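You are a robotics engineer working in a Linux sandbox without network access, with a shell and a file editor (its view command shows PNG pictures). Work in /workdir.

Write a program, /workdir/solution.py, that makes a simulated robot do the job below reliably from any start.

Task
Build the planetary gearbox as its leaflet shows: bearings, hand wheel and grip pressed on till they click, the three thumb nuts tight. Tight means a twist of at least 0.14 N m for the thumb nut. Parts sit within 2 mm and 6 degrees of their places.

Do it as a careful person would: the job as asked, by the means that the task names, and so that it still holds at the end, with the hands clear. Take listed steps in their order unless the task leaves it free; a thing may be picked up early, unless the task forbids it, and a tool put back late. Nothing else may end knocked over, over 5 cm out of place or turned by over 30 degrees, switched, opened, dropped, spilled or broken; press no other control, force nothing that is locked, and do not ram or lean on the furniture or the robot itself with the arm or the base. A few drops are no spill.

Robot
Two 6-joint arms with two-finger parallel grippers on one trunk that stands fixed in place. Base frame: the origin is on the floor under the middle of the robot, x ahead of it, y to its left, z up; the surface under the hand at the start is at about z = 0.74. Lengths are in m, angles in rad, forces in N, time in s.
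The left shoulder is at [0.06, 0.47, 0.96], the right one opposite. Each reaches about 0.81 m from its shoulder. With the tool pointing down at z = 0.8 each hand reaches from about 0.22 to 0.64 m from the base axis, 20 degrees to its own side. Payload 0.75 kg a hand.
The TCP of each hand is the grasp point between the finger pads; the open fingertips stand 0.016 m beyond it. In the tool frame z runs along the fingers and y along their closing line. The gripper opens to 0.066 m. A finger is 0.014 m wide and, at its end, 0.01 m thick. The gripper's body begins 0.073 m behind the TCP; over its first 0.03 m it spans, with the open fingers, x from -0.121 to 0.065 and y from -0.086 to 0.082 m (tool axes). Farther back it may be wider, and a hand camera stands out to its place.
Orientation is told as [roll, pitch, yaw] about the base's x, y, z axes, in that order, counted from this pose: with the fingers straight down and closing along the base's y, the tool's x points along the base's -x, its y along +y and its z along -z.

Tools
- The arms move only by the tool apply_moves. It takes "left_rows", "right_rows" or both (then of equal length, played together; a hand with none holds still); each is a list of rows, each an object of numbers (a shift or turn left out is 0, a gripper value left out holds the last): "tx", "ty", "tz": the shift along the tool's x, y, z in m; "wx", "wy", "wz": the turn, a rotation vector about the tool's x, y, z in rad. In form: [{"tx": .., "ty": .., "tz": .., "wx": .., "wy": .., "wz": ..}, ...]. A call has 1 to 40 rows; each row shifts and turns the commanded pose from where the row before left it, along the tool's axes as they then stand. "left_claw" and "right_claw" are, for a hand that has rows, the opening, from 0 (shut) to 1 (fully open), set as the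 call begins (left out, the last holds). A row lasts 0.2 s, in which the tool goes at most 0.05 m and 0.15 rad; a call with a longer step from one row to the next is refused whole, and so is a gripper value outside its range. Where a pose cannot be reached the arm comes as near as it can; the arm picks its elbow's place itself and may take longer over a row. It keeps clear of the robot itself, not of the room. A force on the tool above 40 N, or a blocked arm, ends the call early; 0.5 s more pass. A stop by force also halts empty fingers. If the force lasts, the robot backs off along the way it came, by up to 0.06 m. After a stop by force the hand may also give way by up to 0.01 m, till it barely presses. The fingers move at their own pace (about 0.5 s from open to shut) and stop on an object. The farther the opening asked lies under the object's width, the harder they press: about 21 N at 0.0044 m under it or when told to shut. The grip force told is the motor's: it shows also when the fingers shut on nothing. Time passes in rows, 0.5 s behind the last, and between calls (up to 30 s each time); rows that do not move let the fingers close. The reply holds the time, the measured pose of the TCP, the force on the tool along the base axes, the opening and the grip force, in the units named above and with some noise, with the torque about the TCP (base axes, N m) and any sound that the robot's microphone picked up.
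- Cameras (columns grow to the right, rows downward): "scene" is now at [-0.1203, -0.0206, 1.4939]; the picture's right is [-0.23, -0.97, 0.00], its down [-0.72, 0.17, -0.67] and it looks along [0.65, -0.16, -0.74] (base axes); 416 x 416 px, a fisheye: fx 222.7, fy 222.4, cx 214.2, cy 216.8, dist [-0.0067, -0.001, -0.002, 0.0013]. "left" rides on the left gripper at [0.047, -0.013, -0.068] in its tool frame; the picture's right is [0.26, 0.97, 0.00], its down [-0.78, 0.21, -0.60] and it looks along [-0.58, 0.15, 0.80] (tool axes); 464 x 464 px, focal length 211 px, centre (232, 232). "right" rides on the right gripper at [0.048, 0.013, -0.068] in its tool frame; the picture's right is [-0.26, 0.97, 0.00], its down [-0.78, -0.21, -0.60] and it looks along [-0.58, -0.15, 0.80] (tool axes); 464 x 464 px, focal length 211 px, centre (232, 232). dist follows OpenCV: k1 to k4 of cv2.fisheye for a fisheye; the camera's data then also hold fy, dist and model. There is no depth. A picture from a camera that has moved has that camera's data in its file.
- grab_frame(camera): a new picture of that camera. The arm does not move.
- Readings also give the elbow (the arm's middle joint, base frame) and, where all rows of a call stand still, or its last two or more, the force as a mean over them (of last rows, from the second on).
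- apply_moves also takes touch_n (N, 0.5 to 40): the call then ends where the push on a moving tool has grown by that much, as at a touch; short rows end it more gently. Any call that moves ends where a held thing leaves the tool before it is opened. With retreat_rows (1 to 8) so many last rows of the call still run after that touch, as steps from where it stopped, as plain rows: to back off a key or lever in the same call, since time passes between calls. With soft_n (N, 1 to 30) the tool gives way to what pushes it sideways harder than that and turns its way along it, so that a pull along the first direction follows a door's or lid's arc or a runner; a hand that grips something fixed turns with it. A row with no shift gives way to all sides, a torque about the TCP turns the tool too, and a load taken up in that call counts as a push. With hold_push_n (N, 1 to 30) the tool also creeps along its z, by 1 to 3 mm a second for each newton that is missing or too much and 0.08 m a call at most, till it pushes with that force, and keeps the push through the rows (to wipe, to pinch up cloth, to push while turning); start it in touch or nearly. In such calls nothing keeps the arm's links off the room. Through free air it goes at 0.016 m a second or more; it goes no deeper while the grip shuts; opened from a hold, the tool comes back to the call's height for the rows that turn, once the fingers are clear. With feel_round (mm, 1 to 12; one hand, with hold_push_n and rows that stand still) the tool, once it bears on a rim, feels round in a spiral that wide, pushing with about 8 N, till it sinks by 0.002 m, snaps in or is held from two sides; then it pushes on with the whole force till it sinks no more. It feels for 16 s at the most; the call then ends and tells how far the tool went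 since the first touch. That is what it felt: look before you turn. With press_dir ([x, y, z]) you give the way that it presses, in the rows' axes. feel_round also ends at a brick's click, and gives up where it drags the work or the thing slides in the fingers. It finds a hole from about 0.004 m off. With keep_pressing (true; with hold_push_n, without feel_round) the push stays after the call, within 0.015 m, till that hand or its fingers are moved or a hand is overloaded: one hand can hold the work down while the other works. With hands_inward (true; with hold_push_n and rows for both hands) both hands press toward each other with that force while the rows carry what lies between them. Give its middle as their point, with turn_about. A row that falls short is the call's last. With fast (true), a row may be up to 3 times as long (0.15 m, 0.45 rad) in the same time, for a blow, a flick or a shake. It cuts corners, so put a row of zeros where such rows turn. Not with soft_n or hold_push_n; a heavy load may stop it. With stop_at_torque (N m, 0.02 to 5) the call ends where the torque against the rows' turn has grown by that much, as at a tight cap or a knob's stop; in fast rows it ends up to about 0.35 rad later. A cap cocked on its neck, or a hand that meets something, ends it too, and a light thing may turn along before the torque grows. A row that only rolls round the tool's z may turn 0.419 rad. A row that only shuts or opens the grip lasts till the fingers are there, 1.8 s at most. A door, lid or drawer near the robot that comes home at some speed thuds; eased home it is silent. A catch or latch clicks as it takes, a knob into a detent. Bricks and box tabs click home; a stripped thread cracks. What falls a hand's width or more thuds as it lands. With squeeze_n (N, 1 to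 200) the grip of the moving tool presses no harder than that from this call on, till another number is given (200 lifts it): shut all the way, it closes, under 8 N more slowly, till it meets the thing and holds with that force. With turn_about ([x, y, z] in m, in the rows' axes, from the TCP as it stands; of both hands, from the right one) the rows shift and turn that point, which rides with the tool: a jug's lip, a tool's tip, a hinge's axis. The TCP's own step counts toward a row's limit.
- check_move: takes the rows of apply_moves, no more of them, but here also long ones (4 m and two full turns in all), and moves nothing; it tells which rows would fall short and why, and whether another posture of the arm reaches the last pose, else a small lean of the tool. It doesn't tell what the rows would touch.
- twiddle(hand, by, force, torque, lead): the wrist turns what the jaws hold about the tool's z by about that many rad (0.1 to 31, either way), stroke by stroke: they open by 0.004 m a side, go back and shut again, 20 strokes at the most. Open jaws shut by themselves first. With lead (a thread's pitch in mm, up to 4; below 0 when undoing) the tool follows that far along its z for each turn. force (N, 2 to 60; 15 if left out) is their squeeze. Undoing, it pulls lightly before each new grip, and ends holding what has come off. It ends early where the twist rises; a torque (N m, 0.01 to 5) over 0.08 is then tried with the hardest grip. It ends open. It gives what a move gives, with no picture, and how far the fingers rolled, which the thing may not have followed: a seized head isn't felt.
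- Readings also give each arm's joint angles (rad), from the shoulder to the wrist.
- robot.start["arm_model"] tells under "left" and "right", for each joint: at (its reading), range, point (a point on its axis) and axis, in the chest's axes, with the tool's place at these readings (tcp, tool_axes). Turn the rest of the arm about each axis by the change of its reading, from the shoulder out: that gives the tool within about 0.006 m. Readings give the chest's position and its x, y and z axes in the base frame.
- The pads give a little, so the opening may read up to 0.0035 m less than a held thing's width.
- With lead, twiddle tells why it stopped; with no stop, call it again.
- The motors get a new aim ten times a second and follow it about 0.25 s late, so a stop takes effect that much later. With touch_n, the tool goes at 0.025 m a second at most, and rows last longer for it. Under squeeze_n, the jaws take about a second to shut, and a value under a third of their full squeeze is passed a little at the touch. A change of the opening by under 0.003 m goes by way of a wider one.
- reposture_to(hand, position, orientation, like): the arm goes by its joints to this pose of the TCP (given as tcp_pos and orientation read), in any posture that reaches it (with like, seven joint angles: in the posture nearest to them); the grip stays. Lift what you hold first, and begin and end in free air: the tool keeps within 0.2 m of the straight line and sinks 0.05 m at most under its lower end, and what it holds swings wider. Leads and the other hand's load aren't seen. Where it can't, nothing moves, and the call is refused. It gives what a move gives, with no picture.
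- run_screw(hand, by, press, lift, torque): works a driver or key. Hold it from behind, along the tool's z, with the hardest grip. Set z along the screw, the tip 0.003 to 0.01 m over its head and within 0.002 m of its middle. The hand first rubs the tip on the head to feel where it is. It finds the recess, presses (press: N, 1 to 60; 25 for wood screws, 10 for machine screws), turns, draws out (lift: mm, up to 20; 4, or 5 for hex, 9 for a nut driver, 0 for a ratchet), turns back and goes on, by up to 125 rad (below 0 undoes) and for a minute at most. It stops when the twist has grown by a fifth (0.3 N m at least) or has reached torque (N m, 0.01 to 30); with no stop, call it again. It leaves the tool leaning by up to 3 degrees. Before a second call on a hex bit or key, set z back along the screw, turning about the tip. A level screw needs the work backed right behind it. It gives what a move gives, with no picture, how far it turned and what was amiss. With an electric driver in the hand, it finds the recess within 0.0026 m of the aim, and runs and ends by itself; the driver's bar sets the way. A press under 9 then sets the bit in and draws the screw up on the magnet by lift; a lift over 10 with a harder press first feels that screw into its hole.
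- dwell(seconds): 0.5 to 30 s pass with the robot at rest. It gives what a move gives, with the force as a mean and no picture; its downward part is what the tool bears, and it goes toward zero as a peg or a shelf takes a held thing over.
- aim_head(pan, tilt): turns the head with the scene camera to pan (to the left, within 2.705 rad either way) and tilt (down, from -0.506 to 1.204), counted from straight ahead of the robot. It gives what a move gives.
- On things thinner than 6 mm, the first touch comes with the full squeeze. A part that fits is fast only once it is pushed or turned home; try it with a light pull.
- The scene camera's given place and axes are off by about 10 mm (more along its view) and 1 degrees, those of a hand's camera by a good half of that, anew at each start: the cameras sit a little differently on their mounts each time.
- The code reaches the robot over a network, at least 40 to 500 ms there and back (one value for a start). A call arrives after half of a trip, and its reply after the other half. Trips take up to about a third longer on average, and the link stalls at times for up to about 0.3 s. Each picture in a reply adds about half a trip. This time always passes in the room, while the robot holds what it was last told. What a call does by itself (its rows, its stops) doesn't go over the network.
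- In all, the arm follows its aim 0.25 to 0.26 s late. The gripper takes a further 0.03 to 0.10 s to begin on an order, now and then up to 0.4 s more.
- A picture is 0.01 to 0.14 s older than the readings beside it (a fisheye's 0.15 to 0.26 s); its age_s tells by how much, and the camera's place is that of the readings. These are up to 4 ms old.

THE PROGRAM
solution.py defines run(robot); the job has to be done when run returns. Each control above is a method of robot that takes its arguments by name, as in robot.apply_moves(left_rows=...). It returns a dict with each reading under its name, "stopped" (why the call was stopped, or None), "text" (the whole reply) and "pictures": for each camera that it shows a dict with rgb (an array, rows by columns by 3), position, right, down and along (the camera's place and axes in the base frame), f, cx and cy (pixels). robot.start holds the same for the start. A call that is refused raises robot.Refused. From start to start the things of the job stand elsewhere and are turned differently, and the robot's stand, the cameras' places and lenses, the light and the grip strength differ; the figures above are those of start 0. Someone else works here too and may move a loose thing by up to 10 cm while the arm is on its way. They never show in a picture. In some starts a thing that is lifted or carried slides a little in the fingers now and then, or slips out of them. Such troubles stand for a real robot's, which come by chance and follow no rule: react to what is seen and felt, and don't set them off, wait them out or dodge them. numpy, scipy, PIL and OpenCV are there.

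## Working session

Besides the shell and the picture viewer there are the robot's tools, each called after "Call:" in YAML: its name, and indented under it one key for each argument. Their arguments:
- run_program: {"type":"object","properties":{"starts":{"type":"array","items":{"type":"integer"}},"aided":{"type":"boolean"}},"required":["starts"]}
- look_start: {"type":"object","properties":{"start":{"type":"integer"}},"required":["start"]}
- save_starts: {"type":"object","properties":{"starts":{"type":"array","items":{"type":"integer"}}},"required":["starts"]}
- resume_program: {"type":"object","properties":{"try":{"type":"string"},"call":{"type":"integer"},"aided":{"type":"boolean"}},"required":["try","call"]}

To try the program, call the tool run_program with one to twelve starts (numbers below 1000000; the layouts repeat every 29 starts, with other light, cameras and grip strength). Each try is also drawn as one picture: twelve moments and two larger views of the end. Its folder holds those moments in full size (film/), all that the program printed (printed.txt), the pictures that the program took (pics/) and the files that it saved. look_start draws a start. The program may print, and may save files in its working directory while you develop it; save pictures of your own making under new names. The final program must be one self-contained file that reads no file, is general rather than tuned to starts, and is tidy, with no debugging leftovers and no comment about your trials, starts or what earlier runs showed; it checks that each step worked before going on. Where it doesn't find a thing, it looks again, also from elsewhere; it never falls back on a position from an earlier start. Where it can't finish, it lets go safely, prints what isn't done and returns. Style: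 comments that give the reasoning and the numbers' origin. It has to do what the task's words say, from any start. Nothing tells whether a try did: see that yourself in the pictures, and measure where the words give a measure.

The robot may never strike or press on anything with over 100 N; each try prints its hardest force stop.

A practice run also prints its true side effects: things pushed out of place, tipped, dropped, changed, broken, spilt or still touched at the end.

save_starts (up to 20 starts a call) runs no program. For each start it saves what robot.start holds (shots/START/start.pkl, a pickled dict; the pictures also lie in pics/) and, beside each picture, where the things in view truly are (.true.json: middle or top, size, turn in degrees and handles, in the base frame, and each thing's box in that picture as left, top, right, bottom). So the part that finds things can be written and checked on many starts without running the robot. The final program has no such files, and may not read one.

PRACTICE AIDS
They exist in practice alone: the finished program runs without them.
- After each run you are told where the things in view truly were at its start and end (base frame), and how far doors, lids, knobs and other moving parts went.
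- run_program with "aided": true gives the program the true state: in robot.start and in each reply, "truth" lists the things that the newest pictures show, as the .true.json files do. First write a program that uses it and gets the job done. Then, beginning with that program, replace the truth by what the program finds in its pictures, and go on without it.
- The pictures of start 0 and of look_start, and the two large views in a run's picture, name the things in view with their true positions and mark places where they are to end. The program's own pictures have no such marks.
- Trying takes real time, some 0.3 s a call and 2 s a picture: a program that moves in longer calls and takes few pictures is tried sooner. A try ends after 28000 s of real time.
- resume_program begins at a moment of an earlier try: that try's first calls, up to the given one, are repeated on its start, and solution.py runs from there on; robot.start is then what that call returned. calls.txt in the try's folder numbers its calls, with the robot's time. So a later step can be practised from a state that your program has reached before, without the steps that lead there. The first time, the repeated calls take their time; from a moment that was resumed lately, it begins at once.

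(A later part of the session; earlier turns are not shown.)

```bash
cd /workdir; cat src/c_vision* src/d_shapes*
```

```text
# ---------------------------------------------------------------- pictures and the fit of a shape to their edges

FOCAL, CENTRE, SIZE = 210.9, 231.5, 464  # hand cameras; the centre counted from the first pixel's middle


def pixels(points):
    """Where points given in a hand camera's frame appear."""
    return points[..., :2] / np.maximum(points[..., 2:], 0.004) * FOCAL + CENTRE


def sample(image, uv):
    uv = np.asarray(uv, np.float32)
    flat = uv.reshape(1, -1, 2) if uv.ndim < 3 else uv
    values = cv2.remap(image, flat[..., 0], flat[..., 1], cv2.INTER_LINEAR)
    return values.reshape(uv.shape[:-1] + image.shape[2:])


ANY = np.zeros(3)


class Shape:
    """Edge points of a thing, with upright solid or hollow cylinders that stand for its bulk. Built in mm.

    An edge may name a mix of red, green and blue that rises across it, outward for a circle."""

    def __init__(self):
        self.marks = np.zeros((0, 3, 3))  # for each edge point: its place, its tangent and its colour
        self.limbs, self.solids = [], []

    def add(self, points, tangents, colour):
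        self.marks = np.vstack([self.marks, np.stack(np.broadcast_arrays(points * MM, tangents, colour), 1)])

    def outline(self, corners, n, colour=ANY):
        for a, b in zip(np.array(corners), np.array(corners)[1:]):
            self.add(a + np.outer((np.arange(n) + 0.5) / n, b - a), (b - a) / np.linalg.norm(b - a), colour)

    def circle(self, radius, z, n, at=(0, 0), colour=ANY):
        angle = np.arange(n) * 2 * np.pi / n
        self.add(np.c_[polar(radius, angle) + at, np.full(n, z)], np.c_[polar(1, angle + np.pi / 2), np.zeros(n)],
                 colour)

    def limb(self, radius, low, high, n, at=(0, 0), colour=ANY):
        """The two lines along which a cylinder's side turns away from the eye."""
        heights = low + (high - low) * (np.arange(n) + 0.5) / n
        self.limbs.append((np.array(at) * MM, radius * MM, heights * MM, colour))

    def solid(self, radius, low, high, bore=0, at=(0, 0)):
        self.solids.append(np.array([*at, low, high, radius, bore]) * MM)

    def tube(self, radius, bore, high, n, at=(0, 0), low=0):
        for z in (low, high):
            self.circle(radius, z, n, at)
            if bore:
                self.circle(bore, z, max(12, int(n * bore / radius)), at)
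        self.limb(radius, low + 0.5, high - 0.5, int(high - low) // 2, at)
        self.solid(radius, low, high, bore, at)

    def join(self, other, X, edges):
        """Take in the bulk, and perhaps the edge points, of another shape that stands upright at X."""
        for x, y, low, high, radius, bore in other.solids:
            x, y, z = carry(X, np.array([x, y, 0]))
            self.solids.append(np.array([x, y, low + z, high + z, radius, bore]))
        if edges:
            self.add(carry(X, other.marks[:, 0]) / MM, other.marks[:, 1] @ X[:3, :3].T, other.marks[:, 2])

    def distance(self, points):
        """How far points are from the bulk; below zero inside."""
        x, y, low, high, radius, bore = np.array(self.solids).T
        out, z = np.hypot(points[..., :1] - x, points[..., 1:2] - y), points[..., 2:]
        return np.maximum(np.maximum(out - radius, np.where(bore > 0, bore - out, -1)),
                          np.maximum(z - high, low - z)).min(-1)

    def edges(self, eye):
        marks = [self.marks]
        for at, radius, heights, colour in self.limbs:
            spread = np.arccos(min(1.0, radius / np.linalg.norm(eye[:2] - at)))
            for side in (-1, 1):
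                foot = np.r_[at + polar(radius, heading(eye[:2] - at) + side * spread), 0]
                marks.append(np.stack(np.broadcast_arrays(foot + np.outer(heights, UP), -side * UP, colour), 1))
        return np.vstack(marks)

    def hides(self, points, eye):
        """Which points' rays to the eye pass through a solid (shrunk by 0.1 mm, to spare its own edges)."""
        if not self.solids:
            return np.zeros(len(points), bool)
        x, y, low, high, radius, bore = np.array(self.solids).T
        ray = (eye - points)[:, :, None] + 1e-9
        ends = (low + 0.1 * MM - points[:, 2:]) / ray[:, 2], (high - 0.1 * MM - points[:, 2:]) / ray[:, 2]
        enter, leave = np.clip(np.minimum(*ends), 0, 1), np.clip(np.maximum(*ends), 0, 1)
        x, y = points[:, :1] - x, points[:, 1:2] - y
        closest = np.clip(-(x * ray[:, 0] + y * ray[:, 1]) / (ray[:, 0] ** 2 + ray[:, 1] ** 2), enter, leave)
        first, least, last = (np.hypot(x + t * ray[:, 0], y + t * ray[:, 1]) for t in (enter, closest, leave))
        return ((leave > enter) & (least < radius - 0.05 * MM) & (np.maximum(first, last) > bore + 0.05 * MM)).any(1)


def lattice(reach, step, axes):
    """Shifts on a regular grid along these axes (rows)."""
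    steps = np.arange(-round(reach / step), round(reach / step) + 1) * step
    return np.stack(np.meshgrid(*[steps] * len(axes)), -1).reshape(-1, len(axes)) @ axes


class Fit:
    """A fitted pose and the information that the picture gave about it. share: how many of the edge points agree
    with the picture. support: the strength of those that do, less a little for each of the others."""

    def __init__(self, pose, information, share, support):
        self.pose, self.information, self.share, self.support = pose, information, share, support


class Picture:
    """A hand camera's picture, with the camera's pose and a mask of what the fingers cover."""

    def __init__(self, rgb, camera, covered):
        self.rgb, self.camera, self.covered = rgb, camera, covered
        self.smooth = cv2.GaussianBlur(rgb.astype(np.float32), (0, 0), 0.6)
        self.slope = [cv2.Scharr(self.smooth, -1, *order) / 32 for order in ((1, 0), (0, 1))]

    def project(self, points):
        return pixels(carry(inv(self.camera), points))

    def clear(self, uv):
        index = np.clip(np.round(uv).astype(int), 0, SIZE - 1)
        return (np.abs(uv - CENTRE) < CENTRE - 4).all(-1) & (self.covered[index[..., 1], index[..., 0]] == 0)

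    def trace(self, X, points, tangents):
        """The pixels of a shape's edge points and the edges' normals there."""
        uv = self.project(carry(X, points))
        along = self.project(carry(X, points + 0.1 * MM * tangents)) - uv
        along /= np.linalg.norm(along, axis=1, keepdims=True) + 1e-12
        return uv, np.c_[-along[:, 1], along[:, 0]]

    def marks(self, shape, X, others):
        """The marks of a shape at X that neither it nor the others (shape, pose) hide. Where several crowd into
        two pixels, as on a circle seen edge on, one stands for them all."""
        eye = self.camera[:3, 3]
        marks = shape.edges(carry(inv(X), eye))
        for other, Y in ((shape, X), *others):
            marks = marks[~other.hides(carry(inv(Y) @ X, marks[:, 0]), carry(inv(Y), eye))]
        cells = np.round(self.project(carry(X, marks[:, 0])) / 2) @ [1, SIZE]
        return marks[np.unique(cells, return_index=True)[1]]

    def visible(self, shape, X, others=()):
        marks = self.marks(shape, X, others)
        return marks[self.clear(self.project(carry(X, marks[:, 0])))].transpose(1, 0, 2)

    def contrast(self, uv, normals, colours):
        """How much the picture changes per pixel across edges at these places."""
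        change = sample(self.slope[0], uv) * normals[..., :1] + sample(self.slope[1], uv) * normals[..., 1:]
        return np.where(colours.any(-1), (change * colours).sum(-1), np.sqrt(np.square(change).mean(-1)))

    def search(self, shape, poses, shifts, keep, others=()):
        """Try every pose at every shift, and return the few that have the most contrast under their edges."""
        scores = []
        for X in poses:
            points, tangents, colours = self.marks(shape, X, others).transpose(1, 0, 2)
            if not len(points):
                scores.append(np.zeros(len(shifts)))
                continue
            uv = self.project(carry(X, points) + shifts[:, None])
            size, clear = self.contrast(uv, self.trace(X, points, tangents)[1], colours), self.clear(uv)
            scores.append((clear * (size / (np.abs(size) + 6) - 0.3)).sum(1))  # 0.3: what chance gives
        scores, found = np.array(scores), []
        for _ in range(keep):
            pose, best = np.unravel_index(scores.argmax(), scores.shape)
            scores[pose, np.linalg.norm(shifts - shifts[best], axis=1) < 3 * MM] = -np.inf
            found.append(shift(*shifts[best]) @ poses[pose])
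        return found

    def seek(self, uv, normals, colours, reach):
        """The offset to the likeliest edge along each normal, and its weight (0 where there is none)."""
        steps = np.arange(-reach - 1, reach + 1.1, 0.5)
        path = uv[:, None] + steps[:, None] * normals[:, None]
        size = self.contrast(path, normals[:, None], colours[:, None])
        inner = size[:, 2:-2]
        peak = (inner >= size[:, 1:-3]) & (inner > size[:, 3:-1]) & (inner > 2.5)  # 2.5: above the grain
        score = peak * inner / (np.abs(inner) + 12) * np.exp(-0.5 * (steps[2:-2] / (0.55 * reach)) ** 2)
        best, row = score.argmax(1) + 2, np.arange(len(uv))
        before, top, after = size[row, best - 2], size[row, best], size[row, best + 2]
        fine = np.clip(0.5 * (before - after) / np.minimum(before - 2 * top + after, -1e-6), -0.6, 0.6)
        return steps[best] + fine, np.where(score.max(1) > 0, top / (np.abs(top) + 12), 0)

    def fit(self, shape, X, trust, reaches=(6, 4, 3, 2, 2), others=(), guess=None):
        """Draw the shape from X onto the picture's edges; trust is the information behind guess (X if None)."""
        guess = X if guess is None else guess
        for reach in reaches:
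            points, tangents, colours = self.visible(shape, X, others)
            if len(points) < 8:
                return Fit(X, np.zeros((6, 6)), 0.0, -np.inf)
            uv, normals = self.trace(X, points, tangents)
            offset, strength = self.seek(uv, normals, colours, reach)
            found = uv + offset[:, None] * normals
            for _ in range(3):
                uv, normals = self.trace(X, points, tangents)
                miss = ((found - uv) * normals).sum(1)
                J = self.sensitivity(X, points, normals)
                weight = strength / (1 + (miss / (0.28 * reach)) ** 2) / 0.4 ** 2  # an edge is good to 0.4 px
                information = J.T @ (J * weight[:, None])
                X = nudge(X, np.linalg.solve(information + trust, J.T @ (weight * miss) + trust @ gap(guess, X)))
        agree = (np.abs(miss) < 0.8) & (strength > 0)
        return Fit(X, information, agree.mean(), np.where(agree, strength, -0.25).sum())

    def sensitivity(self, X, points, normals):
        """How far each edge point's pixel moves along its normal for each part of a nudge of X."""
        world = carry(X, points)
        local = carry(inv(self.camera), world)
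        push = np.c_[normals, -(normals * local[:, :2]).sum(1) / local[:, 2]] * FOCAL / local[:, 2:]
        push = push @ self.camera[:3, :3].T
        return np.c_[np.cross(world - X[:3, 3], push), push]


# ---------------------------------------------------------------- the fingers as their camera sees them
# Measured in pictures at several openings: the tip is an edge from x = -0.7 to 9.3 mm at z = 16 mm, and the
# two outlines that show run back from its ends with these slopes.

TIP_NEAR, TIP_FAR = np.array([9.3, 0.5, 16]), np.array([-0.7, 0, 16])
RUN_NEAR, RUN_FAR = np.array([0.1674, 0.519, -1]), np.array([-0.3612, 0.0984, -1])
BRIGHT = np.ones(3) / 3


def finger_shape(width):
    shape = Shape()
    for side in (-1, 1):
        mirror, half = np.array([1, side, 1]), np.array([0, width / MM / 2, 0])
        for a, b, n in ((TIP_NEAR + 0.2 * (TIP_FAR - TIP_NEAR), TIP_NEAR + 0.8 * (TIP_FAR - TIP_NEAR), 4),
                        (TIP_FAR + 2 * RUN_FAR, TIP_FAR + 46 * RUN_FAR, 24),
                        (TIP_NEAR + 19 * RUN_NEAR, TIP_NEAR + 2 * RUN_NEAR, 14)):
            shape.outline([(end + half) * mirror for end in (a, b)[::side]], n, BRIGHT)
    return shape


def finger_mask(mount, width, margin=3):
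    blade = [TIP_NEAR, TIP_FAR, TIP_FAR + 70 * RUN_FAR, TIP_NEAR + 50 * RUN_NEAR, (17.6, 3, -34), (-26, 40, -54)]
    root = [(16, 3, -22), (16, 22, -16), (17, 45, -30), (19, 50, -54), (19, 4, -54), (-26, 50, -54), (-26, 7, -54)]
    mask = np.zeros((SIZE, SIZE), np.uint8)
    for side in (-1, 1):
        for corners in (blade, root):
            corners = (np.array(corners) * MM + [0, width / 2, 0]) * [1, side, 1]
            cv2.fillConvexPoly(mask, cv2.convexHull(np.round(pixels(carry(inv(mount), corners))).astype(np.int32)), 1)
    return cv2.dilate(mask, np.ones((2 * margin + 1,) * 2, np.uint8))


def sight_fingers(rgb, mount, width):
    """The tool's pose in a picture whose camera is put at the given mount, which may be 15 mm off.

    The fingers have windows with edges much like their outline. Only beside the outline is it bright, and
    several guesses are followed up, of which the one that agrees best wins."""
    picture, shape = Picture(rgb, mount, np.zeros((SIZE, SIZE), np.uint8)), finger_shape(width)
    grey = np.sqrt(cv2.GaussianBlur(picture.smooth.mean(2), (0, 0), 1.5) + 1)
    shifts = np.mgrid[-15:15.1:1.5, -15:15.1:1.5, -15:15.1:1.5].reshape(3, -1).T * MM
    normals = picture.trace(np.eye(4), shape.marks[:, 0], shape.marks[:, 1])[1]
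    uv = picture.project(shape.marks[:, 0] + shifts[:, None])
    score, fits = (sample(grey, uv + 4 * normals) - sample(grey, uv - 4 * normals)).sum(1), []
    for _ in range(16):
        best = shifts[score.argmax()]
        score[np.linalg.norm(shifts - best, axis=1) < 3.1 * MM] = -np.inf
        fits.append(picture.fit(shape, shift(*best), weights(0.012, 0.012, 0.012, 0.01, 0.01, 0.01), (8, 5, 3, 2),
                                guess=np.eye(4)))
    return max(fits, key=lambda fit: fit.share)


# ---------------------------------------------------------------- the parts
# Sizes in mm, measured in close pictures. A part's origin is the middle of its foot, and z is its axis.

TABLE, MAT = 0.740, 0.748
POSTS = polar(37.5, np.arange(3) * 2 * np.pi / 3)
CRANK = np.array([18.0, 0.0])  # the pin on the hand wheel
SQUARE = np.array([[1, 1], [-1, 1], [-1, -1], [1, -1], [1, 1]])
RED = np.array([0.7, -0.7, 0])


def base_shape():
    shape = Shape()
    shape.circle(75, 12, 120)
    shape.circle(75, 2, 60)
    shape.solid(75, 0, 12)
    for post in POSTS:
        shape.limb(3.95, 15, 59, 14, post)
        shape.circle(3, 61, 16, post)
        shape.solid(3.9, 12, 60, at=post)
    shape.circle(3.3, 19.6, 12)
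    return shape


def sun_shape():
    shape = Shape()
    shape.circle(15.5, 14, 36)
    shape.solid(21, 0, 13)
    shape.limb(3.95, 16, 59, 14)
    shape.solid(3.9, 13, 61.5)
    shape.solid(2.8, 61.5, 68)
    return shape


def planet_shape():
    shape = Shape()
    shape.circle(15.5, 14, 36)
    shape.circle(11.3, 13.2, 36)
    shape.circle(11.2, 8, 24)
    shape.circle(5.1, 8, 24)
    shape.circle(15.5, 0, 36)
    shape.circle(5.1, 0, 24)
    shape.solid(21, 0, 13.2, 11.3)
    shape.solid(15, 0, 8, 5.1)
    return shape


def bearing_shape():
    """Steel mirrors its surroundings; only the red seal has edges that keep their place."""
    shape = Shape()
    shape.circle(8.95, 7, 36, colour=-RED)
    shape.circle(5.9, 7, 24, colour=RED)
    shape.circle(8.95, 0, 36, colour=-RED)
    shape.circle(5.9, 0, 24, colour=RED)
    shape.solid(11, 0, 7, 4.2)
    return shape


def ring_shape():
    shape = Shape()
    shape.circle(68.2, 14, 180)
    shape.circle(68.2, 0, 120)
    shape.solid(68.2, 0, 14, 54)
    return shape


def spacer_shape():
    """The black spacer is darker than whatever lies beside it, and its bore is darker still."""
    shape = Shape()
    shape.limb(7, 0.5, 15.5, 12, colour=BRIGHT)
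    for z in (0, 16):
        shape.circle(7, z, 32)
        shape.circle(4.5, z, 22, colour=BRIGHT)
    shape.solid(7, 0, 16, 4.5)
    return shape


def carrier_shape():
    shape = Shape()
    shape.tube(15.5, 11.3, 10, 36)
    shape.circle(5, 4, 14)
    shape.solid(15.5, 0, 4, 5)
    for post in POSTS:
        shape.tube(10.5, 4.4, 10, 28, post)
        along = post / 37.5
        for across in (7.5 * along[::-1] * [-1, 1], 7.5 * along[::-1] * [1, -1]):
            for z in (0, 10):
                shape.outline([[*along * 15 + across, z], [*along * 29 + across, z]], 6)
        for out in (19, 22, 25, 28):
            shape.solid(7.2, 0, 10, at=along * out)
    return shape


def nut_shape():
    """A knurled disc on a boss."""
    shape = Shape()
    shape.tube(8, 0, 4.5, 24)
    shape.tube(12.2, 4, 14, 40, low=4.5)
    shape.circle(4, 0, 12, colour=BRIGHT)
    return shape


def wheel_shape():
    shape = Shape()
    shape.circle(27.1, 10, 64, colour=-RED)
    shape.circle(27.1, 0, 64, colour=-RED)
    shape.solid(27.1, 0, 10)
    shape.outline(np.c_[2.9 * SQUARE, np.full(5, 10)], 4, RED)
    shape.limb(3.9, 14, 21, 6, CRANK, RED)
    shape.circle(3.5, 21.7, 16, CRANK, RED)
    shape.solid(3.5, 10, 21.5, at=CRANK)
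    return shape


def grip_shape():
    """A cylinder with a rounded top and a hole in its foot."""
    shape = Shape()
    shape.tube(8, 0, 22.5, 32)
    shape.circle(6.2, 25, 24)
    shape.solid(6.2, 22, 25)
    shape.circle(4.2, 0, 20, colour=BRIGHT)
    return shape


class Kind:
    """A sort of part: its outer radius and height, how wide it is where it is held, and how high up that is.

    period: the turn after which it fits again, 0 if any will do. falls: the tilts at which it lies when it has
    fallen over. perch: how high it waits on a peg. straddle: the opening with which the fingertips press on it."""

    def __init__(self, name, count, colour, shape, radius, height, width, level, straddle, period=0.0, falls=(),
                 perch=0):
        self.name, self.count, self.colour, self.shape = name, count, colour, shape
        self.radius, self.height, self.width, self.level = radius * MM, height * MM, width * MM, level * MM
        self.straddle, self.period, self.falls, self.perch = straddle * MM, period, falls, perch * MM


SIDE, HEAD = np.pi / 2, np.pi
SUN = Kind("sun gear", 1, "white", sun_shape(), 21, 68, 8, 52, 0, falls=(1.85,))
PLANET = Kind("planet gear", 3, "gold", planet_shape(), 21, 14, 42, 8, 24, falls=(SIDE, HEAD))
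BEARING = Kind("ball bearing", 4, "seal", bearing_shape(), 11, 7, 22, 5, 11.5, falls=(SIDE,), perch=6)
RING = Kind("ring gear", 1, "teal", ring_shape(), 68, 14, 14, 10, 0)
SPACER = Kind("spacer", 4, "black", spacer_shape(), 7, 16, 14, 9, 10, falls=(SIDE,))
CARRIER = Kind("carrier", 1, "blue", carrier_shape(), 48, 10, 15, 7, 23, 2 * np.pi / 3, (HEAD,))
NUT = Kind("thumb nut", 3, "gold", nut_shape(), 12.5, 14, 25, 9.5, 12, falls=(0.7, SIDE, HEAD))
WHEEL = Kind("hand wheel", 1, "red", wheel_shape(), 27, 10, 54, 7, 12)
GRIP = Kind("grip", 1, "white", grip_shape(), 8, 25, 16, 14, 0, falls=(SIDE, HEAD))
KINDS = SUN, PLANET, BEARING, RING, SPACER, CARRIER, NUT, WHEEL, GRIP
BASE = base_shape()


class Part:
    """A part at a pose; the score (1 at most) tells how well it showed in a picture taken from that distance."""

    def __init__(self, kind, pose, score=1.0, distance=0.0):
        self.kind, self.pose, self.score, self.distance = kind, pose, score, distance

    @property
    def middle(self):
        return carry(self.pose, UP * min(self.kind.height, 0.025) / 2)

    def overlaps(self, other):
        return np.linalg.norm((self.middle - other.middle)[:2]) < 0.012 or any(
            b.kind.shape.distance(carry(inv(b.pose), a.middle)) < 0.6 * min(a.kind.radius, 0.02)
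            for a, b in ((self, other), (other, self)))


class Seat(Part):
    """A part's place on the base, and the way there.

    Built from heights of the part's foot over the mat (mm): where it ends, where it meets a pin, where it meets
    teeth or a square (with so many to a turn) that it has to be turned to, and where the fingers let it go."""

    def __init__(self, kind, at, foot, pins, teeth, count, release, click):
        super().__init__(kind, shift(*np.r_[at, foot] * MM))
        self.gates = [((height - foot) * MM, height in pins) for height in pins + teeth]
        self.entry, self.release = self.gates[0][0], (release - foot) * MM
        self.pitch, self.click = count and 2 * np.pi / count, click
        self.steepest = 0.32 if kind is NUT else 0.5  # the hand's lean; a nut is turned about the hand's own axis


def leaflet():
    """The seats in the leaflet's order. Each part rests on the one before; the posts end at 61 mm, the sun's shaft
    at 80. A bearing's pocket has no room for the fingers."""
    middle, posts = [(0, 0)], list(POSTS)
    return [Seat(kind, at, *way) for kind, places, *way in (
        (SUN, middle, 12, [19.6], [], 0, 12, False),
        (PLANET, posts, 12, [61], [26, 20], 15, 13, False),
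        (BEARING, posts, 20, [61], [], 0, 27, True),
        (RING, middle, 12, [], [26, 22], 45, 14, False),
        (SPACER, posts, 27, [61], [], 0, 30, False),
        (CARRIER, middle, 43, [80, 61], [], 0, 46, False),
        (BEARING, middle, 47, [80], [], 0, 54, True),
        (NUT, posts, 53, [61], [], 0, 53, False),
        (SPACER, middle, 54, [80], [], 0, 58, False),
        (WHEEL, middle, 70, [], [80], 4, 74, True),
        (GRIP, middle, 80, [92], [], 0, 86, True)) for at in places]
```

```bash
cd /workdir; cat src/e_calib* src/f_plan*
```

```text
# ---------------------------------------------------------------- the table from above

CELL = 1.5 * MM
GROUND = np.dstack(np.mgrid[0.2:0.76:CELL, -0.52:0.68:CELL])  # as much of the table as the arms reach
LEVEL, STILL = np.eye(3)[:2], np.zeros((1, 3))


def overhead(picture, height):
    """The picture's log colours as they fall on a level plane, and which cells it shows from within 0.42 m."""
    points = np.dstack([GROUND, np.full(GROUND.shape[:2], height)])
    uv = picture.project(points)
    seen = picture.clear(uv) & (np.square(points - picture.camera[:3, 3]).sum(2) < 0.42 ** 2)
    return np.log(sample(picture.smooth, uv) + 4), seen


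def tint(logs):
    """Brightness, red over green and blue over green."""
    return logs @ np.array([[1 / 3, 1, 0], [1 / 3, -1, -1], [1 / 3, 0, 1]], np.float32)


def correlate(image, kernel):
    return cv2.filter2D(image.astype(np.float32), -1, kernel.astype(np.float32), borderType=cv2.BORDER_CONSTANT)


def spot_base(picture):
    """How much the picture shows a dark, even disc of the base's size on a warmer ground, and where."""
    logs, seen = (image[::3, ::3] for image in overhead(picture, MAT + 0.012))
    out = np.hypot(*np.mgrid[-23:24, -23:24]) * 3 * CELL
    disc, around = out < 0.06, (out > 0.085) & (out < 0.103)
    light, red, blue = tint(logs).transpose(2, 0, 1)
    cold = 2 * (blue - red) - light

    def mean(image, kernel):
        return correlate(image * seen, kernel) / (correlate(seen, kernel) + 1)

    spread = np.sqrt(np.abs(mean(cold ** 2, disc) - mean(cold, disc) ** 2))
    shown = np.minimum(correlate(seen, disc) / disc.sum(), correlate(seen, around) / around.sum())
    score = (mean(cold, disc) - mean(cold, around) - spread) * (shown > 0.5) * shown
    return score.max(), GROUND[::3, ::3][np.unravel_index(score.argmax(), score.shape)]


# ---------------------------------------------------------------- calibration

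def root(information, floor):
    """The matrix that scales a pose's error to unit size, given its information and a floor under its spread."""
    spread = np.linalg.inv(information + weights(1, 1, 1, 0.1, 0.1, 0.1)) + np.diag(np.square(floor))
    return np.linalg.cholesky(np.linalg.inv(spread)).T


def calibrate(arms, fingers, sightings, base):
    """Fit both arms' joint offsets, sag and camera mounts, and the base's place, to all sightings.

    fingers: for each arm, the camera's pose that a Fit of its fingers began from, and that Fit.
    sightings: (arm, joint readings, the camera's pose then assumed, the Fit of the base)."""
    mounts = [inv(fit.pose) @ mount for mount, fit in fingers]
    finger_scales = [root(fit.information, [0.004] * 3 + [0.4 * MM, 0.04 * MM, 0.4 * MM]) for _, fit in fingers]
    scales = [root(fit.information, [0.003] * 3 + [0.4 * MM] * 3) for *_, fit in sightings]
    spread = np.r_[np.tile([0.04] * 6 + [0.02] * 2 + [0.03] * 3 + [0.01] * 3, 2), 1, 1, 1]

    def apply(x):
        for arm, mount, part in zip(arms, mounts, x[:28].reshape(2, 14)):
            arm.offsets, arm.sag, arm.mount = part[:6], part[6:8], nudge(np.eye(4), part[8:]) @ mount
        return nudge(base, [0, 0, x[28], x[29], x[30], 0])

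    def misses(x):
        place = apply(x)
        parts = [scale @ gap(mount @ inv(arm.mount), fit.pose)
                 for arm, (mount, fit), scale in zip(arms, fingers, finger_scales)]
        parts += [scale @ gap(camera @ inv(arm.actual(q) @ arm.mount) @ place, fit.pose)
                  for (arm, q, camera, fit), scale in zip(sightings, scales)]
        return np.r_[np.concatenate(parts), x / spread]

    result = least_squares(misses, np.zeros(31), x_scale=0.01, loss="soft_l1", f_scale=2, ftol=1e-2)
    return apply(result.x), np.sqrt(np.square(result.fun[12:-31].reshape(-1, 6)).mean(1))


def sight_base(picture, X):
    """Fit the base, which an uncalibrated camera may see 0.2 rad and a tenth of its distance from X.

    Its rim is sought first, as a step from dark to bright, and then the turn of its posts."""
    grey = np.log(cv2.GaussianBlur(picture.smooth.mean(2), (0, 0), 1.5) + 10)
    slope = [cv2.Scharr(grey, -1, *order) / 32 * (picture.covered == 0) for order in ((1, 0), (0, 1))]
    outline, seen, angle = Shape(), inv(picture.camera) @ X, np.arange(72) * np.pi / 36
    facing = polar(1, angle) @ inv(seen)[:2, 3] > 0.075  # there the outline is the rim's foot, elsewhere its top
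    outline.add(np.c_[polar(75, angle), np.where(facing, 1, 12)], np.c_[polar(1, angle + np.pi / 2), 0 * angle], BRIGHT)
    rim = outline.marks
    normals = picture.trace(X, rim[:, 0], rim[:, 1])[1]
    aims = np.arange(-0.22, 0.22, 0.011)
    turns = np.array([turn(0, a) @ turn(1, b) for a in aims for b in aims])
    tries = np.vstack([turns @ shift(*(k * seen[:3, 3])) @ seen for k in np.arange(-3, 4) * 0.035])
    uv = pixels(rim[:, 0] @ tries[:, :3, :3].transpose(0, 2, 1) + tries[:, None, :3, 3])
    score = np.clip(sample(slope[0], uv) * normals[:, 0] + sample(slope[1], uv) * normals[:, 1], -0.02, 0.06).sum(1)
    X = shift(*(picture.camera @ tries[score.argmax()] - X)[:3, 3]) @ X
    trust = weights(0.06, 0.06, 0.1, 0.02, 0.02, 0.02)
    X = picture.fit(outline, X, trust, (12, 8, 6, 4, 3)).pose
    spun = [X @ turn(2, spin) for spin in np.arange(-12, 12) * np.pi / 36]
    return max((picture.fit(BASE, Y, trust, (8, 6, 4, 3, 2, 2)) for Y in picture.search(BASE, spun, STILL, 3)),
               key=lambda fit: fit.share)


def measure_arms(arms, shots, fingers, base):
    """Calibrate on pictures of the base: (arm, rgb, joint readings, opening). Returns the base's pose, or None
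    if the pictures do not agree on one."""
    fits = [sight_base(arm.picture(*shot), base) for arm, *shot in shots]
    yaw = np.angle(sum(fit.share ** 4 * np.exp(3j * heading(fit.pose[:, 0])) for fit in fits)) / 3
    base = shift(*base[:3, 3]) @ turn(2, yaw)
    for fit in fits:  # the base looks the same after a third of a turn
        off = wrap(heading(fit.pose[:, 0]) - yaw)
        fit.pose = fit.pose @ turn(2, wrap(off, 2 * np.pi / 3) - off)
        fit.share *= abs(wrap(off, 2 * np.pi / 3)) < 0.25
    for again in (True, True, False):
        used = [(arm, q, arm.actual(q) @ arm.mount, fit) for (arm, _, q, _), fit in zip(shots, fits) if fit.share > 0.6]
        if len(used) < len(shots) / 2:
            return None
        base, misses = calibrate(arms, fingers, used, base)
        if again:
            trust = weights(0.015, 0.015, 0.015, 0.005, 0.005, 0.005)
            fits = [arm.picture(*shot).fit(BASE, base, trust, (5, 4, 3, 2, 2)) for arm, *shot in shots]
    agree = [sighting[0] for sighting, miss in zip(used, misses) if miss < 3.5]
    return base if min(agree.count(arm) for arm in arms) >= 5 else None


# ---------------------------------------------------------------- what lies where, and how the hands get at it

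PAD = np.array([3.0, 0, 10]) * MM  # the middle of the patch with which the fingertips hold a thing
AXIS_PAD = np.array([0.0, 0, 10]) * MM  # a nut is held on the wrist's axis instead
SLACK = 14 * MM  # how much wider than a part the fingers open
MAT_SIZE = np.array([0.32, 0.70])
YAWS = np.arange(36) * np.pi / 18
PITCHES = np.arange(-11, 18) * 0.05  # farther either way, the gripper's body would come down on the table
BODY = np.array([(x, y, -73) for x in np.linspace(-121, 65, 13) for y in np.linspace(-86, 82, 12)]) * MM
FINGER = np.array([(x, y, 16 - back) for back in (0, 5, 11, 18, 26, 36, 48, 62)  # as seen, and at least 14 by 10
                   for x in np.linspace(min(-7, -0.7 - 0.361 * back), 9.3 + 0.167 * back, 4)
                   for y in np.linspace(0, max(10, 0.52 * back), 3)]) * MM


def finger_points(opening, tips=False):
    points = (FINGER[:12] if tips else FINGER) + [0, opening / 2, 0]
    return np.vstack([points, points * [1, -1, 1]])


def lowest(kind, X):
    """The height of a part's lowest point."""
    x, y, low, high, radius, _ = np.array(kind.shape.solids).T
    return min((carry(X, np.c_[x, y, z])[:, 2] - radius * np.sin(tilt(X))).min() for z in (low, high))


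def upright(X):
    return tilt(X) < 0.09


def lying(X):
    return 1 < tilt(X) < 2.4


def level(X, height):
    return shift(*X[:2, 3], height) @ turn(2, heading(X[:, 0]))


def lean(X):
    """How far a tool is from pointing straight down."""
    return np.pi - tilt(X)


def needed_pitch(arm, point):
    """The least pitch with which an arm can work at a point."""
    yaw = heading(point - arm.shoulder)
    return next((pitch for pitch in PITCHES[11:] if arm.works(hand_pose(point, yaw, pitch))), np.inf)


def span(kind, in_hand):
    """How wide a part is between the fingers."""
    slant = min(1.0, abs(in_hand[1, 2]))
    return kind.width * np.sqrt(1 - slant ** 2) + min(kind.height, 0.025) * slant


def cells(points):
    return tuple(np.clip(np.round((points[..., :2] - GROUND[0, 0]) / CELL), 0, np.array(GROUND.shape[:2]) - 1)
                 .astype(int).T)


class Bench:
    """The mat, the gearbox as far as it is built, and the loose parts."""

    def __init__(self):
        self.mat = self.region = self.base = None
        self.gearbox, self.fitted, self.loose = base_shape(), [], []
        self.mirages = []  # what looked like a part from afar, and did not from nearby
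        self.clutter = np.ones(GROUND.shape[:2], bool)  # where the ground is not known to be bare: pegs, above all
        self.spurned = []  # tool poses that have failed

    def lay_out(self, mat):
        """Parts may lie on the mat or beside it: between the table's edges, the wall and the leaflet."""
        x, y, _ = carry(inv(mat), np.dstack([GROUND, np.zeros(GROUND.shape[:2])])).transpose(2, 0, 1)
        self.mat, self.region = mat, (x > -0.2) & (x < 0.245) & (y > -0.58) & (y < 0.5)

    def add(self, seat):
        """Bearings and the carrier have no play on the base, so their edges help to follow it."""
        self.fitted.append(seat)
        self.gearbox.join(seat.kind.shape, seat.pose, edges=seat.kind in (BEARING, CARRIER))

    def place(self, seat):
        return self.base @ seat.pose

    def inside(self, points):
        """How far within the mat's outline points are."""
        return (MAT_SIZE / 2 - np.abs(carry(inv(self.mat), points)[..., :2])).min(-1)

    def floor(self, points, margin=0.0):
        return np.where(self.inside(points) > -margin, MAT, TABLE)

    def settle(self, kind, X):
        """The pose lowered onto the ground: a level part on what is under its middle, another under its low side."""
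        point = X[:3, 3] + kind.radius * X[2, 2] * np.r_[X[:2, 2], 0] / max(np.sin(tilt(X)), 0.1)
        return raised(X, self.floor(point) + kind.perch * upright(X) - lowest(kind, X))

    def grounded(self, kind, X, picture):
        """A fitted pose, with its distance from the camera put right: a blurred outline that is a third of a pixel
        off makes a small part seem 2 mm farther, while the arm knows the ground's height to about 1.5 mm."""
        middle = carry(X, UP * min(kind.height, 0.016) / 2)
        height = middle[2] + (self.settle(kind, X) - X)[2, 3]
        astride = self.outward(kind, middle) is not None and not upright(X)
        return slid(X, picture.camera[:3, 3], middle, UP, height, 0.6 * (kind.radius < 0.015) * (not astride))

    def remove(self, part):
        """Strike a part off the loose ones, and whatever was thought to lie in its place."""
        self.loose = [other for other in self.loose if not part.overlaps(other)]

    def discard(self, part):
        self.loose = [other for other in self.loose if other is not part]
        self.mirages.append(part)

    def outward(self, kind, point):
        """The way off the mat, if a part there may be astride its edge."""
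        local = carry(inv(self.mat), np.r_[point[:2], 0])[:2]
        over = np.abs(local) - MAT_SIZE / 2
        if -8 * MM < over.max() < kind.radius + 6 * MM:
            return heading(self.mat[:2, over.argmax()] * np.sign(local[over.argmax()]))
        return None

    def attitudes(self, kind, point, coarse=False):
        """The poses in which a part may rest about a point: level, leaning off the mat's edge, or fallen over."""
        leans, outward = [(0.0, 0.0)], self.outward(kind, point)
        if outward is not None:  # the mat is 8 mm thick, and the part rests on it with at least its radius
            steepest = 0.9 if kind is NUT else min(0.9, 0.009 / kind.radius)
            leans += [(steepest * share, outward) for share in ((0.8,) if coarse else (0.3, 0.5, 0.7, 0.85, 1))]
        for fall in kind.falls:
            leans += [(fall, yaw) for yaw in (YAWS[:1] if fall == HEAD else YAWS[::4 if coarse else 1])]
        spins = {CARRIER: YAWS[:24] / 2, WHEEL: YAWS[:1 if coarse else 36]}.get(kind, [0])
        centre = UP * min(kind.height, 0.016) / 2
        return [self.settle(kind, shift(*point[:2]) @ turn(2, yaw) @ turn(1, slope) @ turn(2, spin) @ shift(*-centre))
                for slope, yaw in leans for spin in spins]

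    def things(self, point, reach, but=None):
        """The shapes and poses of what surely stands within reach of a point."""
        sure = [part for part in self.loose if part is not but and part.score > 0.7]
        return [(shape, X) for shape, X, size in [(self.gearbox, self.base, 0.075)]
                + [(part.kind.shape, part.pose, max(part.kind.radius, part.kind.height)) for part in sure]
                if np.hypot(*(X[:2, 3] - point[:2])) < reach + size]

    def room(self, X, opening, but=None):
        """The hand's clearance. The body is far from the TCP, where errors are larger, and keeps 4 mm more."""
        fingers, body = carry(X, finger_points(opening)), carry(X, BODY)
        room = min(0.02, (body[:, 2] - self.floor(body)).min() - 4 * MM)
        for points, reach, spare in ((fingers, 0.07, 0), (body[body[:, 2] < MAT + 0.12], 0.18, 4 * MM)):
            for shape, Y in self.things(X[:3, 3], reach, but) if len(points) else ():
                room = min(room, shape.distance(carry(inv(Y), points)).min() - spare)
        return room

    def trespass(self, X):
        """How far the gripper's body reaches toward what borders on the table. Counted from the mat's middle, a wall
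        stands 0.6 m to the left, and the leaflet leans back from about 0.23 m behind; 0.03 m are kept from both."""
        x, y, z = carry(inv(self.mat) @ X, BODY).T
        return np.maximum(np.where(np.abs(y) < 0.36, x - 0.2 - 0.33 * z, -1), 3 * (y - 0.57)).max()

    def cost(self, arm, X, opening, but=None):
        """How awkward a pose is, in rad of pitch; infinite if it will not do."""
        if not arm.works(X):
            return np.inf
        room, q = self.room(X, opening, but), arm.inverse(X)
        if room < -1.5 * MM:  # the points on the fingers overstate them by more than that
            return np.inf
        failed = sum(np.linalg.norm(gap(X, Y) / ([0.4] * 3 + [0.02] * 3)) < 1 for Y in self.spurned)
        return (0.5 * lean(X) + 60 * max(0, 6 * MM - room) + 0.05 * abs(q[5]) + 0.1 * abs(q[3]) + 0.5 * failed
                + 0.45 * max(0, 1 - q[2]) + 3 * max(0, q[1] - 1.14) + 20 * max(0, self.trespass(X)))

    def grasps(self, arm, part, pitch, cramped):
        """The (cost, tool pose, opening) of each way to take a part at that pitch, the best first. The pads go to
        the handle, or as near as keeps the fingertips off the ground and above the part's foot. Where it is cramped,
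        the fingers open less, and may take the part askew or off their middle."""
        found, kind = [], part.kind
        pad = AXIS_PAD if kind is NUT else PAD
        for point, yaw, askew in handles(part):
            for aside in (0, -4 * MM, 4 * MM)[:3 if cramped else 1]:
                X = hand_pose(point, yaw, pitch) @ shift(*-pad) @ shift(x=aside)
                if askew > (0.6 if cramped else 0.2) or not arm.reaches(X):
                    continue
                opening = min(FULL_OPENING, span(kind, inv(X) @ part.pose) + SLACK / (1 + cramped))
                tips = carry(X, finger_points(opening, tips=True))
                ground = np.maximum(self.floor(tips, 2 * MM * (not cramped)), part.pose[2, 3] * upright(part.pose))
                X = raised(X, max(0.0, (ground + 1.5 * MM - tips[:, 2]).max()))
                depth = point[2] - carry(X, finger_points(0, tips=True))[:, 2].min() - 2 * MM * lying(part.pose)
                if depth > -1 * MM:
                    found.append((self.cost(arm, X, opening, part) + 100 * max(0, 2.5 * MM - depth) + 2 * askew
                                  + 50 * abs(aside) + self.clutter[cells(tips)].mean() * (kind is not SUN), X, opening))
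        return sorted((grasp for grasp in found if grasp[0] < np.inf), key=lambda grasp: grasp[0])

    def placing(self, arm, seat, in_hand):
        """The cost and the tool pose of the best way to bring a part that is held so to its seat."""
        kind = seat.kind
        poses = [self.place(seat) @ turn(2, spin) @ inv(in_hand)
                 for spin in (np.arange(0, 6.28, kind.period) if kind.period else YAWS)]
        if lean(poses[0]) > seat.steepest:
            return np.inf, None
        return min(((self.cost(arm, raised(X, seat.release), kind.width + SLACK) + 2 * lean(X) * (kind is NUT), X)
                    for X in poses), key=lambda placing: placing[0])

    def spots(self, kind, arm):
        """Bare places on the mat, each with the pitch that an arm needs there; the handiest first."""
        free = cv2.distanceTransform((~self.clutter).view(np.uint8), cv2.DIST_L2, 3)[::10, ::10].ravel() * CELL
        points = np.c_[GROUND[::10, ::10].reshape(-1, 2), np.full(len(free), MAT)]
        free = np.minimum(free, self.inside(points))
        for shape, X in self.things(self.mat[:3, 3], 1):
            free = np.minimum(free, shape.distance(carry(inv(X), points + UP * 5 * MM)) - 8 * MM)
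        free -= kind.radius
        far = np.linalg.norm((points - arm.shoulder)[:, :2], axis=1)
        cost = 10 * np.maximum(0, far - 0.57) + 10 * np.maximum(0, 0.03 - free) + 0.5 * np.abs(far - 0.5)
        return [(cost[k], points[k]) for k in np.argsort(cost) if free[k] > 8 * MM]

    def setting(self, arm, kind, in_hand, spots):
        """The cost and the tool pose of the best way to set a held part down on one of the spots."""
        cost, pitch = righting(kind, in_hand)
        best, tried = (np.inf, None), 0
        for spot_cost, spot in spots:
            if tried > 8 or cost + spot_cost > best[0]:
                break
            poses = []
            for yaw in YAWS[::3]:
                X = hand_pose(spot, yaw, pitch)
                X = shift(*(spot - carry(X @ in_hand, UP * min(kind.height, 0.016) / 2))[:2]) @ X
                tips = carry(X, finger_points(0, tips=True))[:, 2].min()
                poses.append(raised(X, MAT - min(lowest(kind, X @ in_hand), tips)))
            costs = [self.cost(arm, X, span(kind, in_hand) + SLACK) + cost + spot_cost for X in poses]
            tried += min(costs) < np.inf
            if min(costs) < best[0]:
                best = min(costs), poses[np.argmin(costs)]
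        return best


def righting(kind, in_hand):
    """The hand's pitch at which a held part is best set down, and what is still amiss with it then. It rights
    itself from 0.3 rad; one that cannot be brought so far in one go is laid on its side."""
    tilts = np.array([tilt(hand_pose(UP, 0, pitch) @ in_hand) for pitch in PITCHES])
    if kind in (SPACER, BEARING):  # either end will do
        tilts = np.minimum(tilts, np.pi - tilts)
    costs = np.where(tilts < 0.35, 3 * tilts, 2 + 3 * np.abs(tilts - SIDE)) + 0.5 * np.abs(PITCHES)
    return costs.min(), PITCHES[costs.argmin()]


def handles(part):
    """The points at which the fingers may take a part, each with the hand's yaw and how far that is askew."""
    kind, X = part.kind, part.pose
    if kind is RING:  # by the rim, teeth and all
        frames = [X @ turn(2, yaw) @ shift(y=side * 0.0612) for yaw in YAWS[::2] for side in (-1, 1)]
        return [(carry(frame, UP * kind.level), heading(frame[:, 0]), 0) for frame in frames]
    if kind is CARRIER:  # by an arm, between hub and eye
        frames = [X @ turn(2, k * kind.period) @ shift(x=0.022) for k in range(3)]
        return [(carry(frame, UP * kind.level), heading(frame[:, 0]) + flip + askew, abs(askew))
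                for frame in frames for flip in (0, np.pi) for askew in (0, -0.18, 0.18, -0.4, 0.4)]
    slants = np.abs(np.sin(tilt(X)) * np.sin(YAWS))  # across the axis, or else by the ends
    return [(carry(X, UP * kind.level), heading(X[:, 2]) + yaw, min(slant, np.sqrt(1 - slant ** 2)))
            for yaw, slant in zip(YAWS, slants)]


def gripped(part, X):
    """A part's pose in a tool at X once the pads have drawn it into their middle and set it square."""
    in_hand, kind = inv(X) @ part.pose, part.kind
    handle = min((carry(inv(X), point) for point, *_ in handles(part)), key=lambda point: np.linalg.norm(point - PAD))
    axis = in_hand[:3, 2]
    lines = [axis, handle - carry(in_hand, UP * kind.level)] if kind is CARRIER else [axis]
    square = [line * ([1, 0, 1] if abs(axis[1]) < 0.7 else [0, 1, 0]) for line in lines]
    spin = Rotation.align_vectors(square, lines, [1, 1000][:len(lines)])[0].as_rotvec()
    return righted(kind, nudge(shift(*handle * [1, 0, 1]), np.r_[spin, 0, 0, 0]) @ shift(*-handle) @ in_hand)


def righted(kind, in_hand):
    """A spacer or a bearing is the same either way up: count it from the end that points along the fingers."""
    if kind in (SPACER, BEARING) and in_hand[2, 2] > 0:
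        return in_hand @ shift(z=kind.height) @ turn(0, np.pi)
    return in_hand
```

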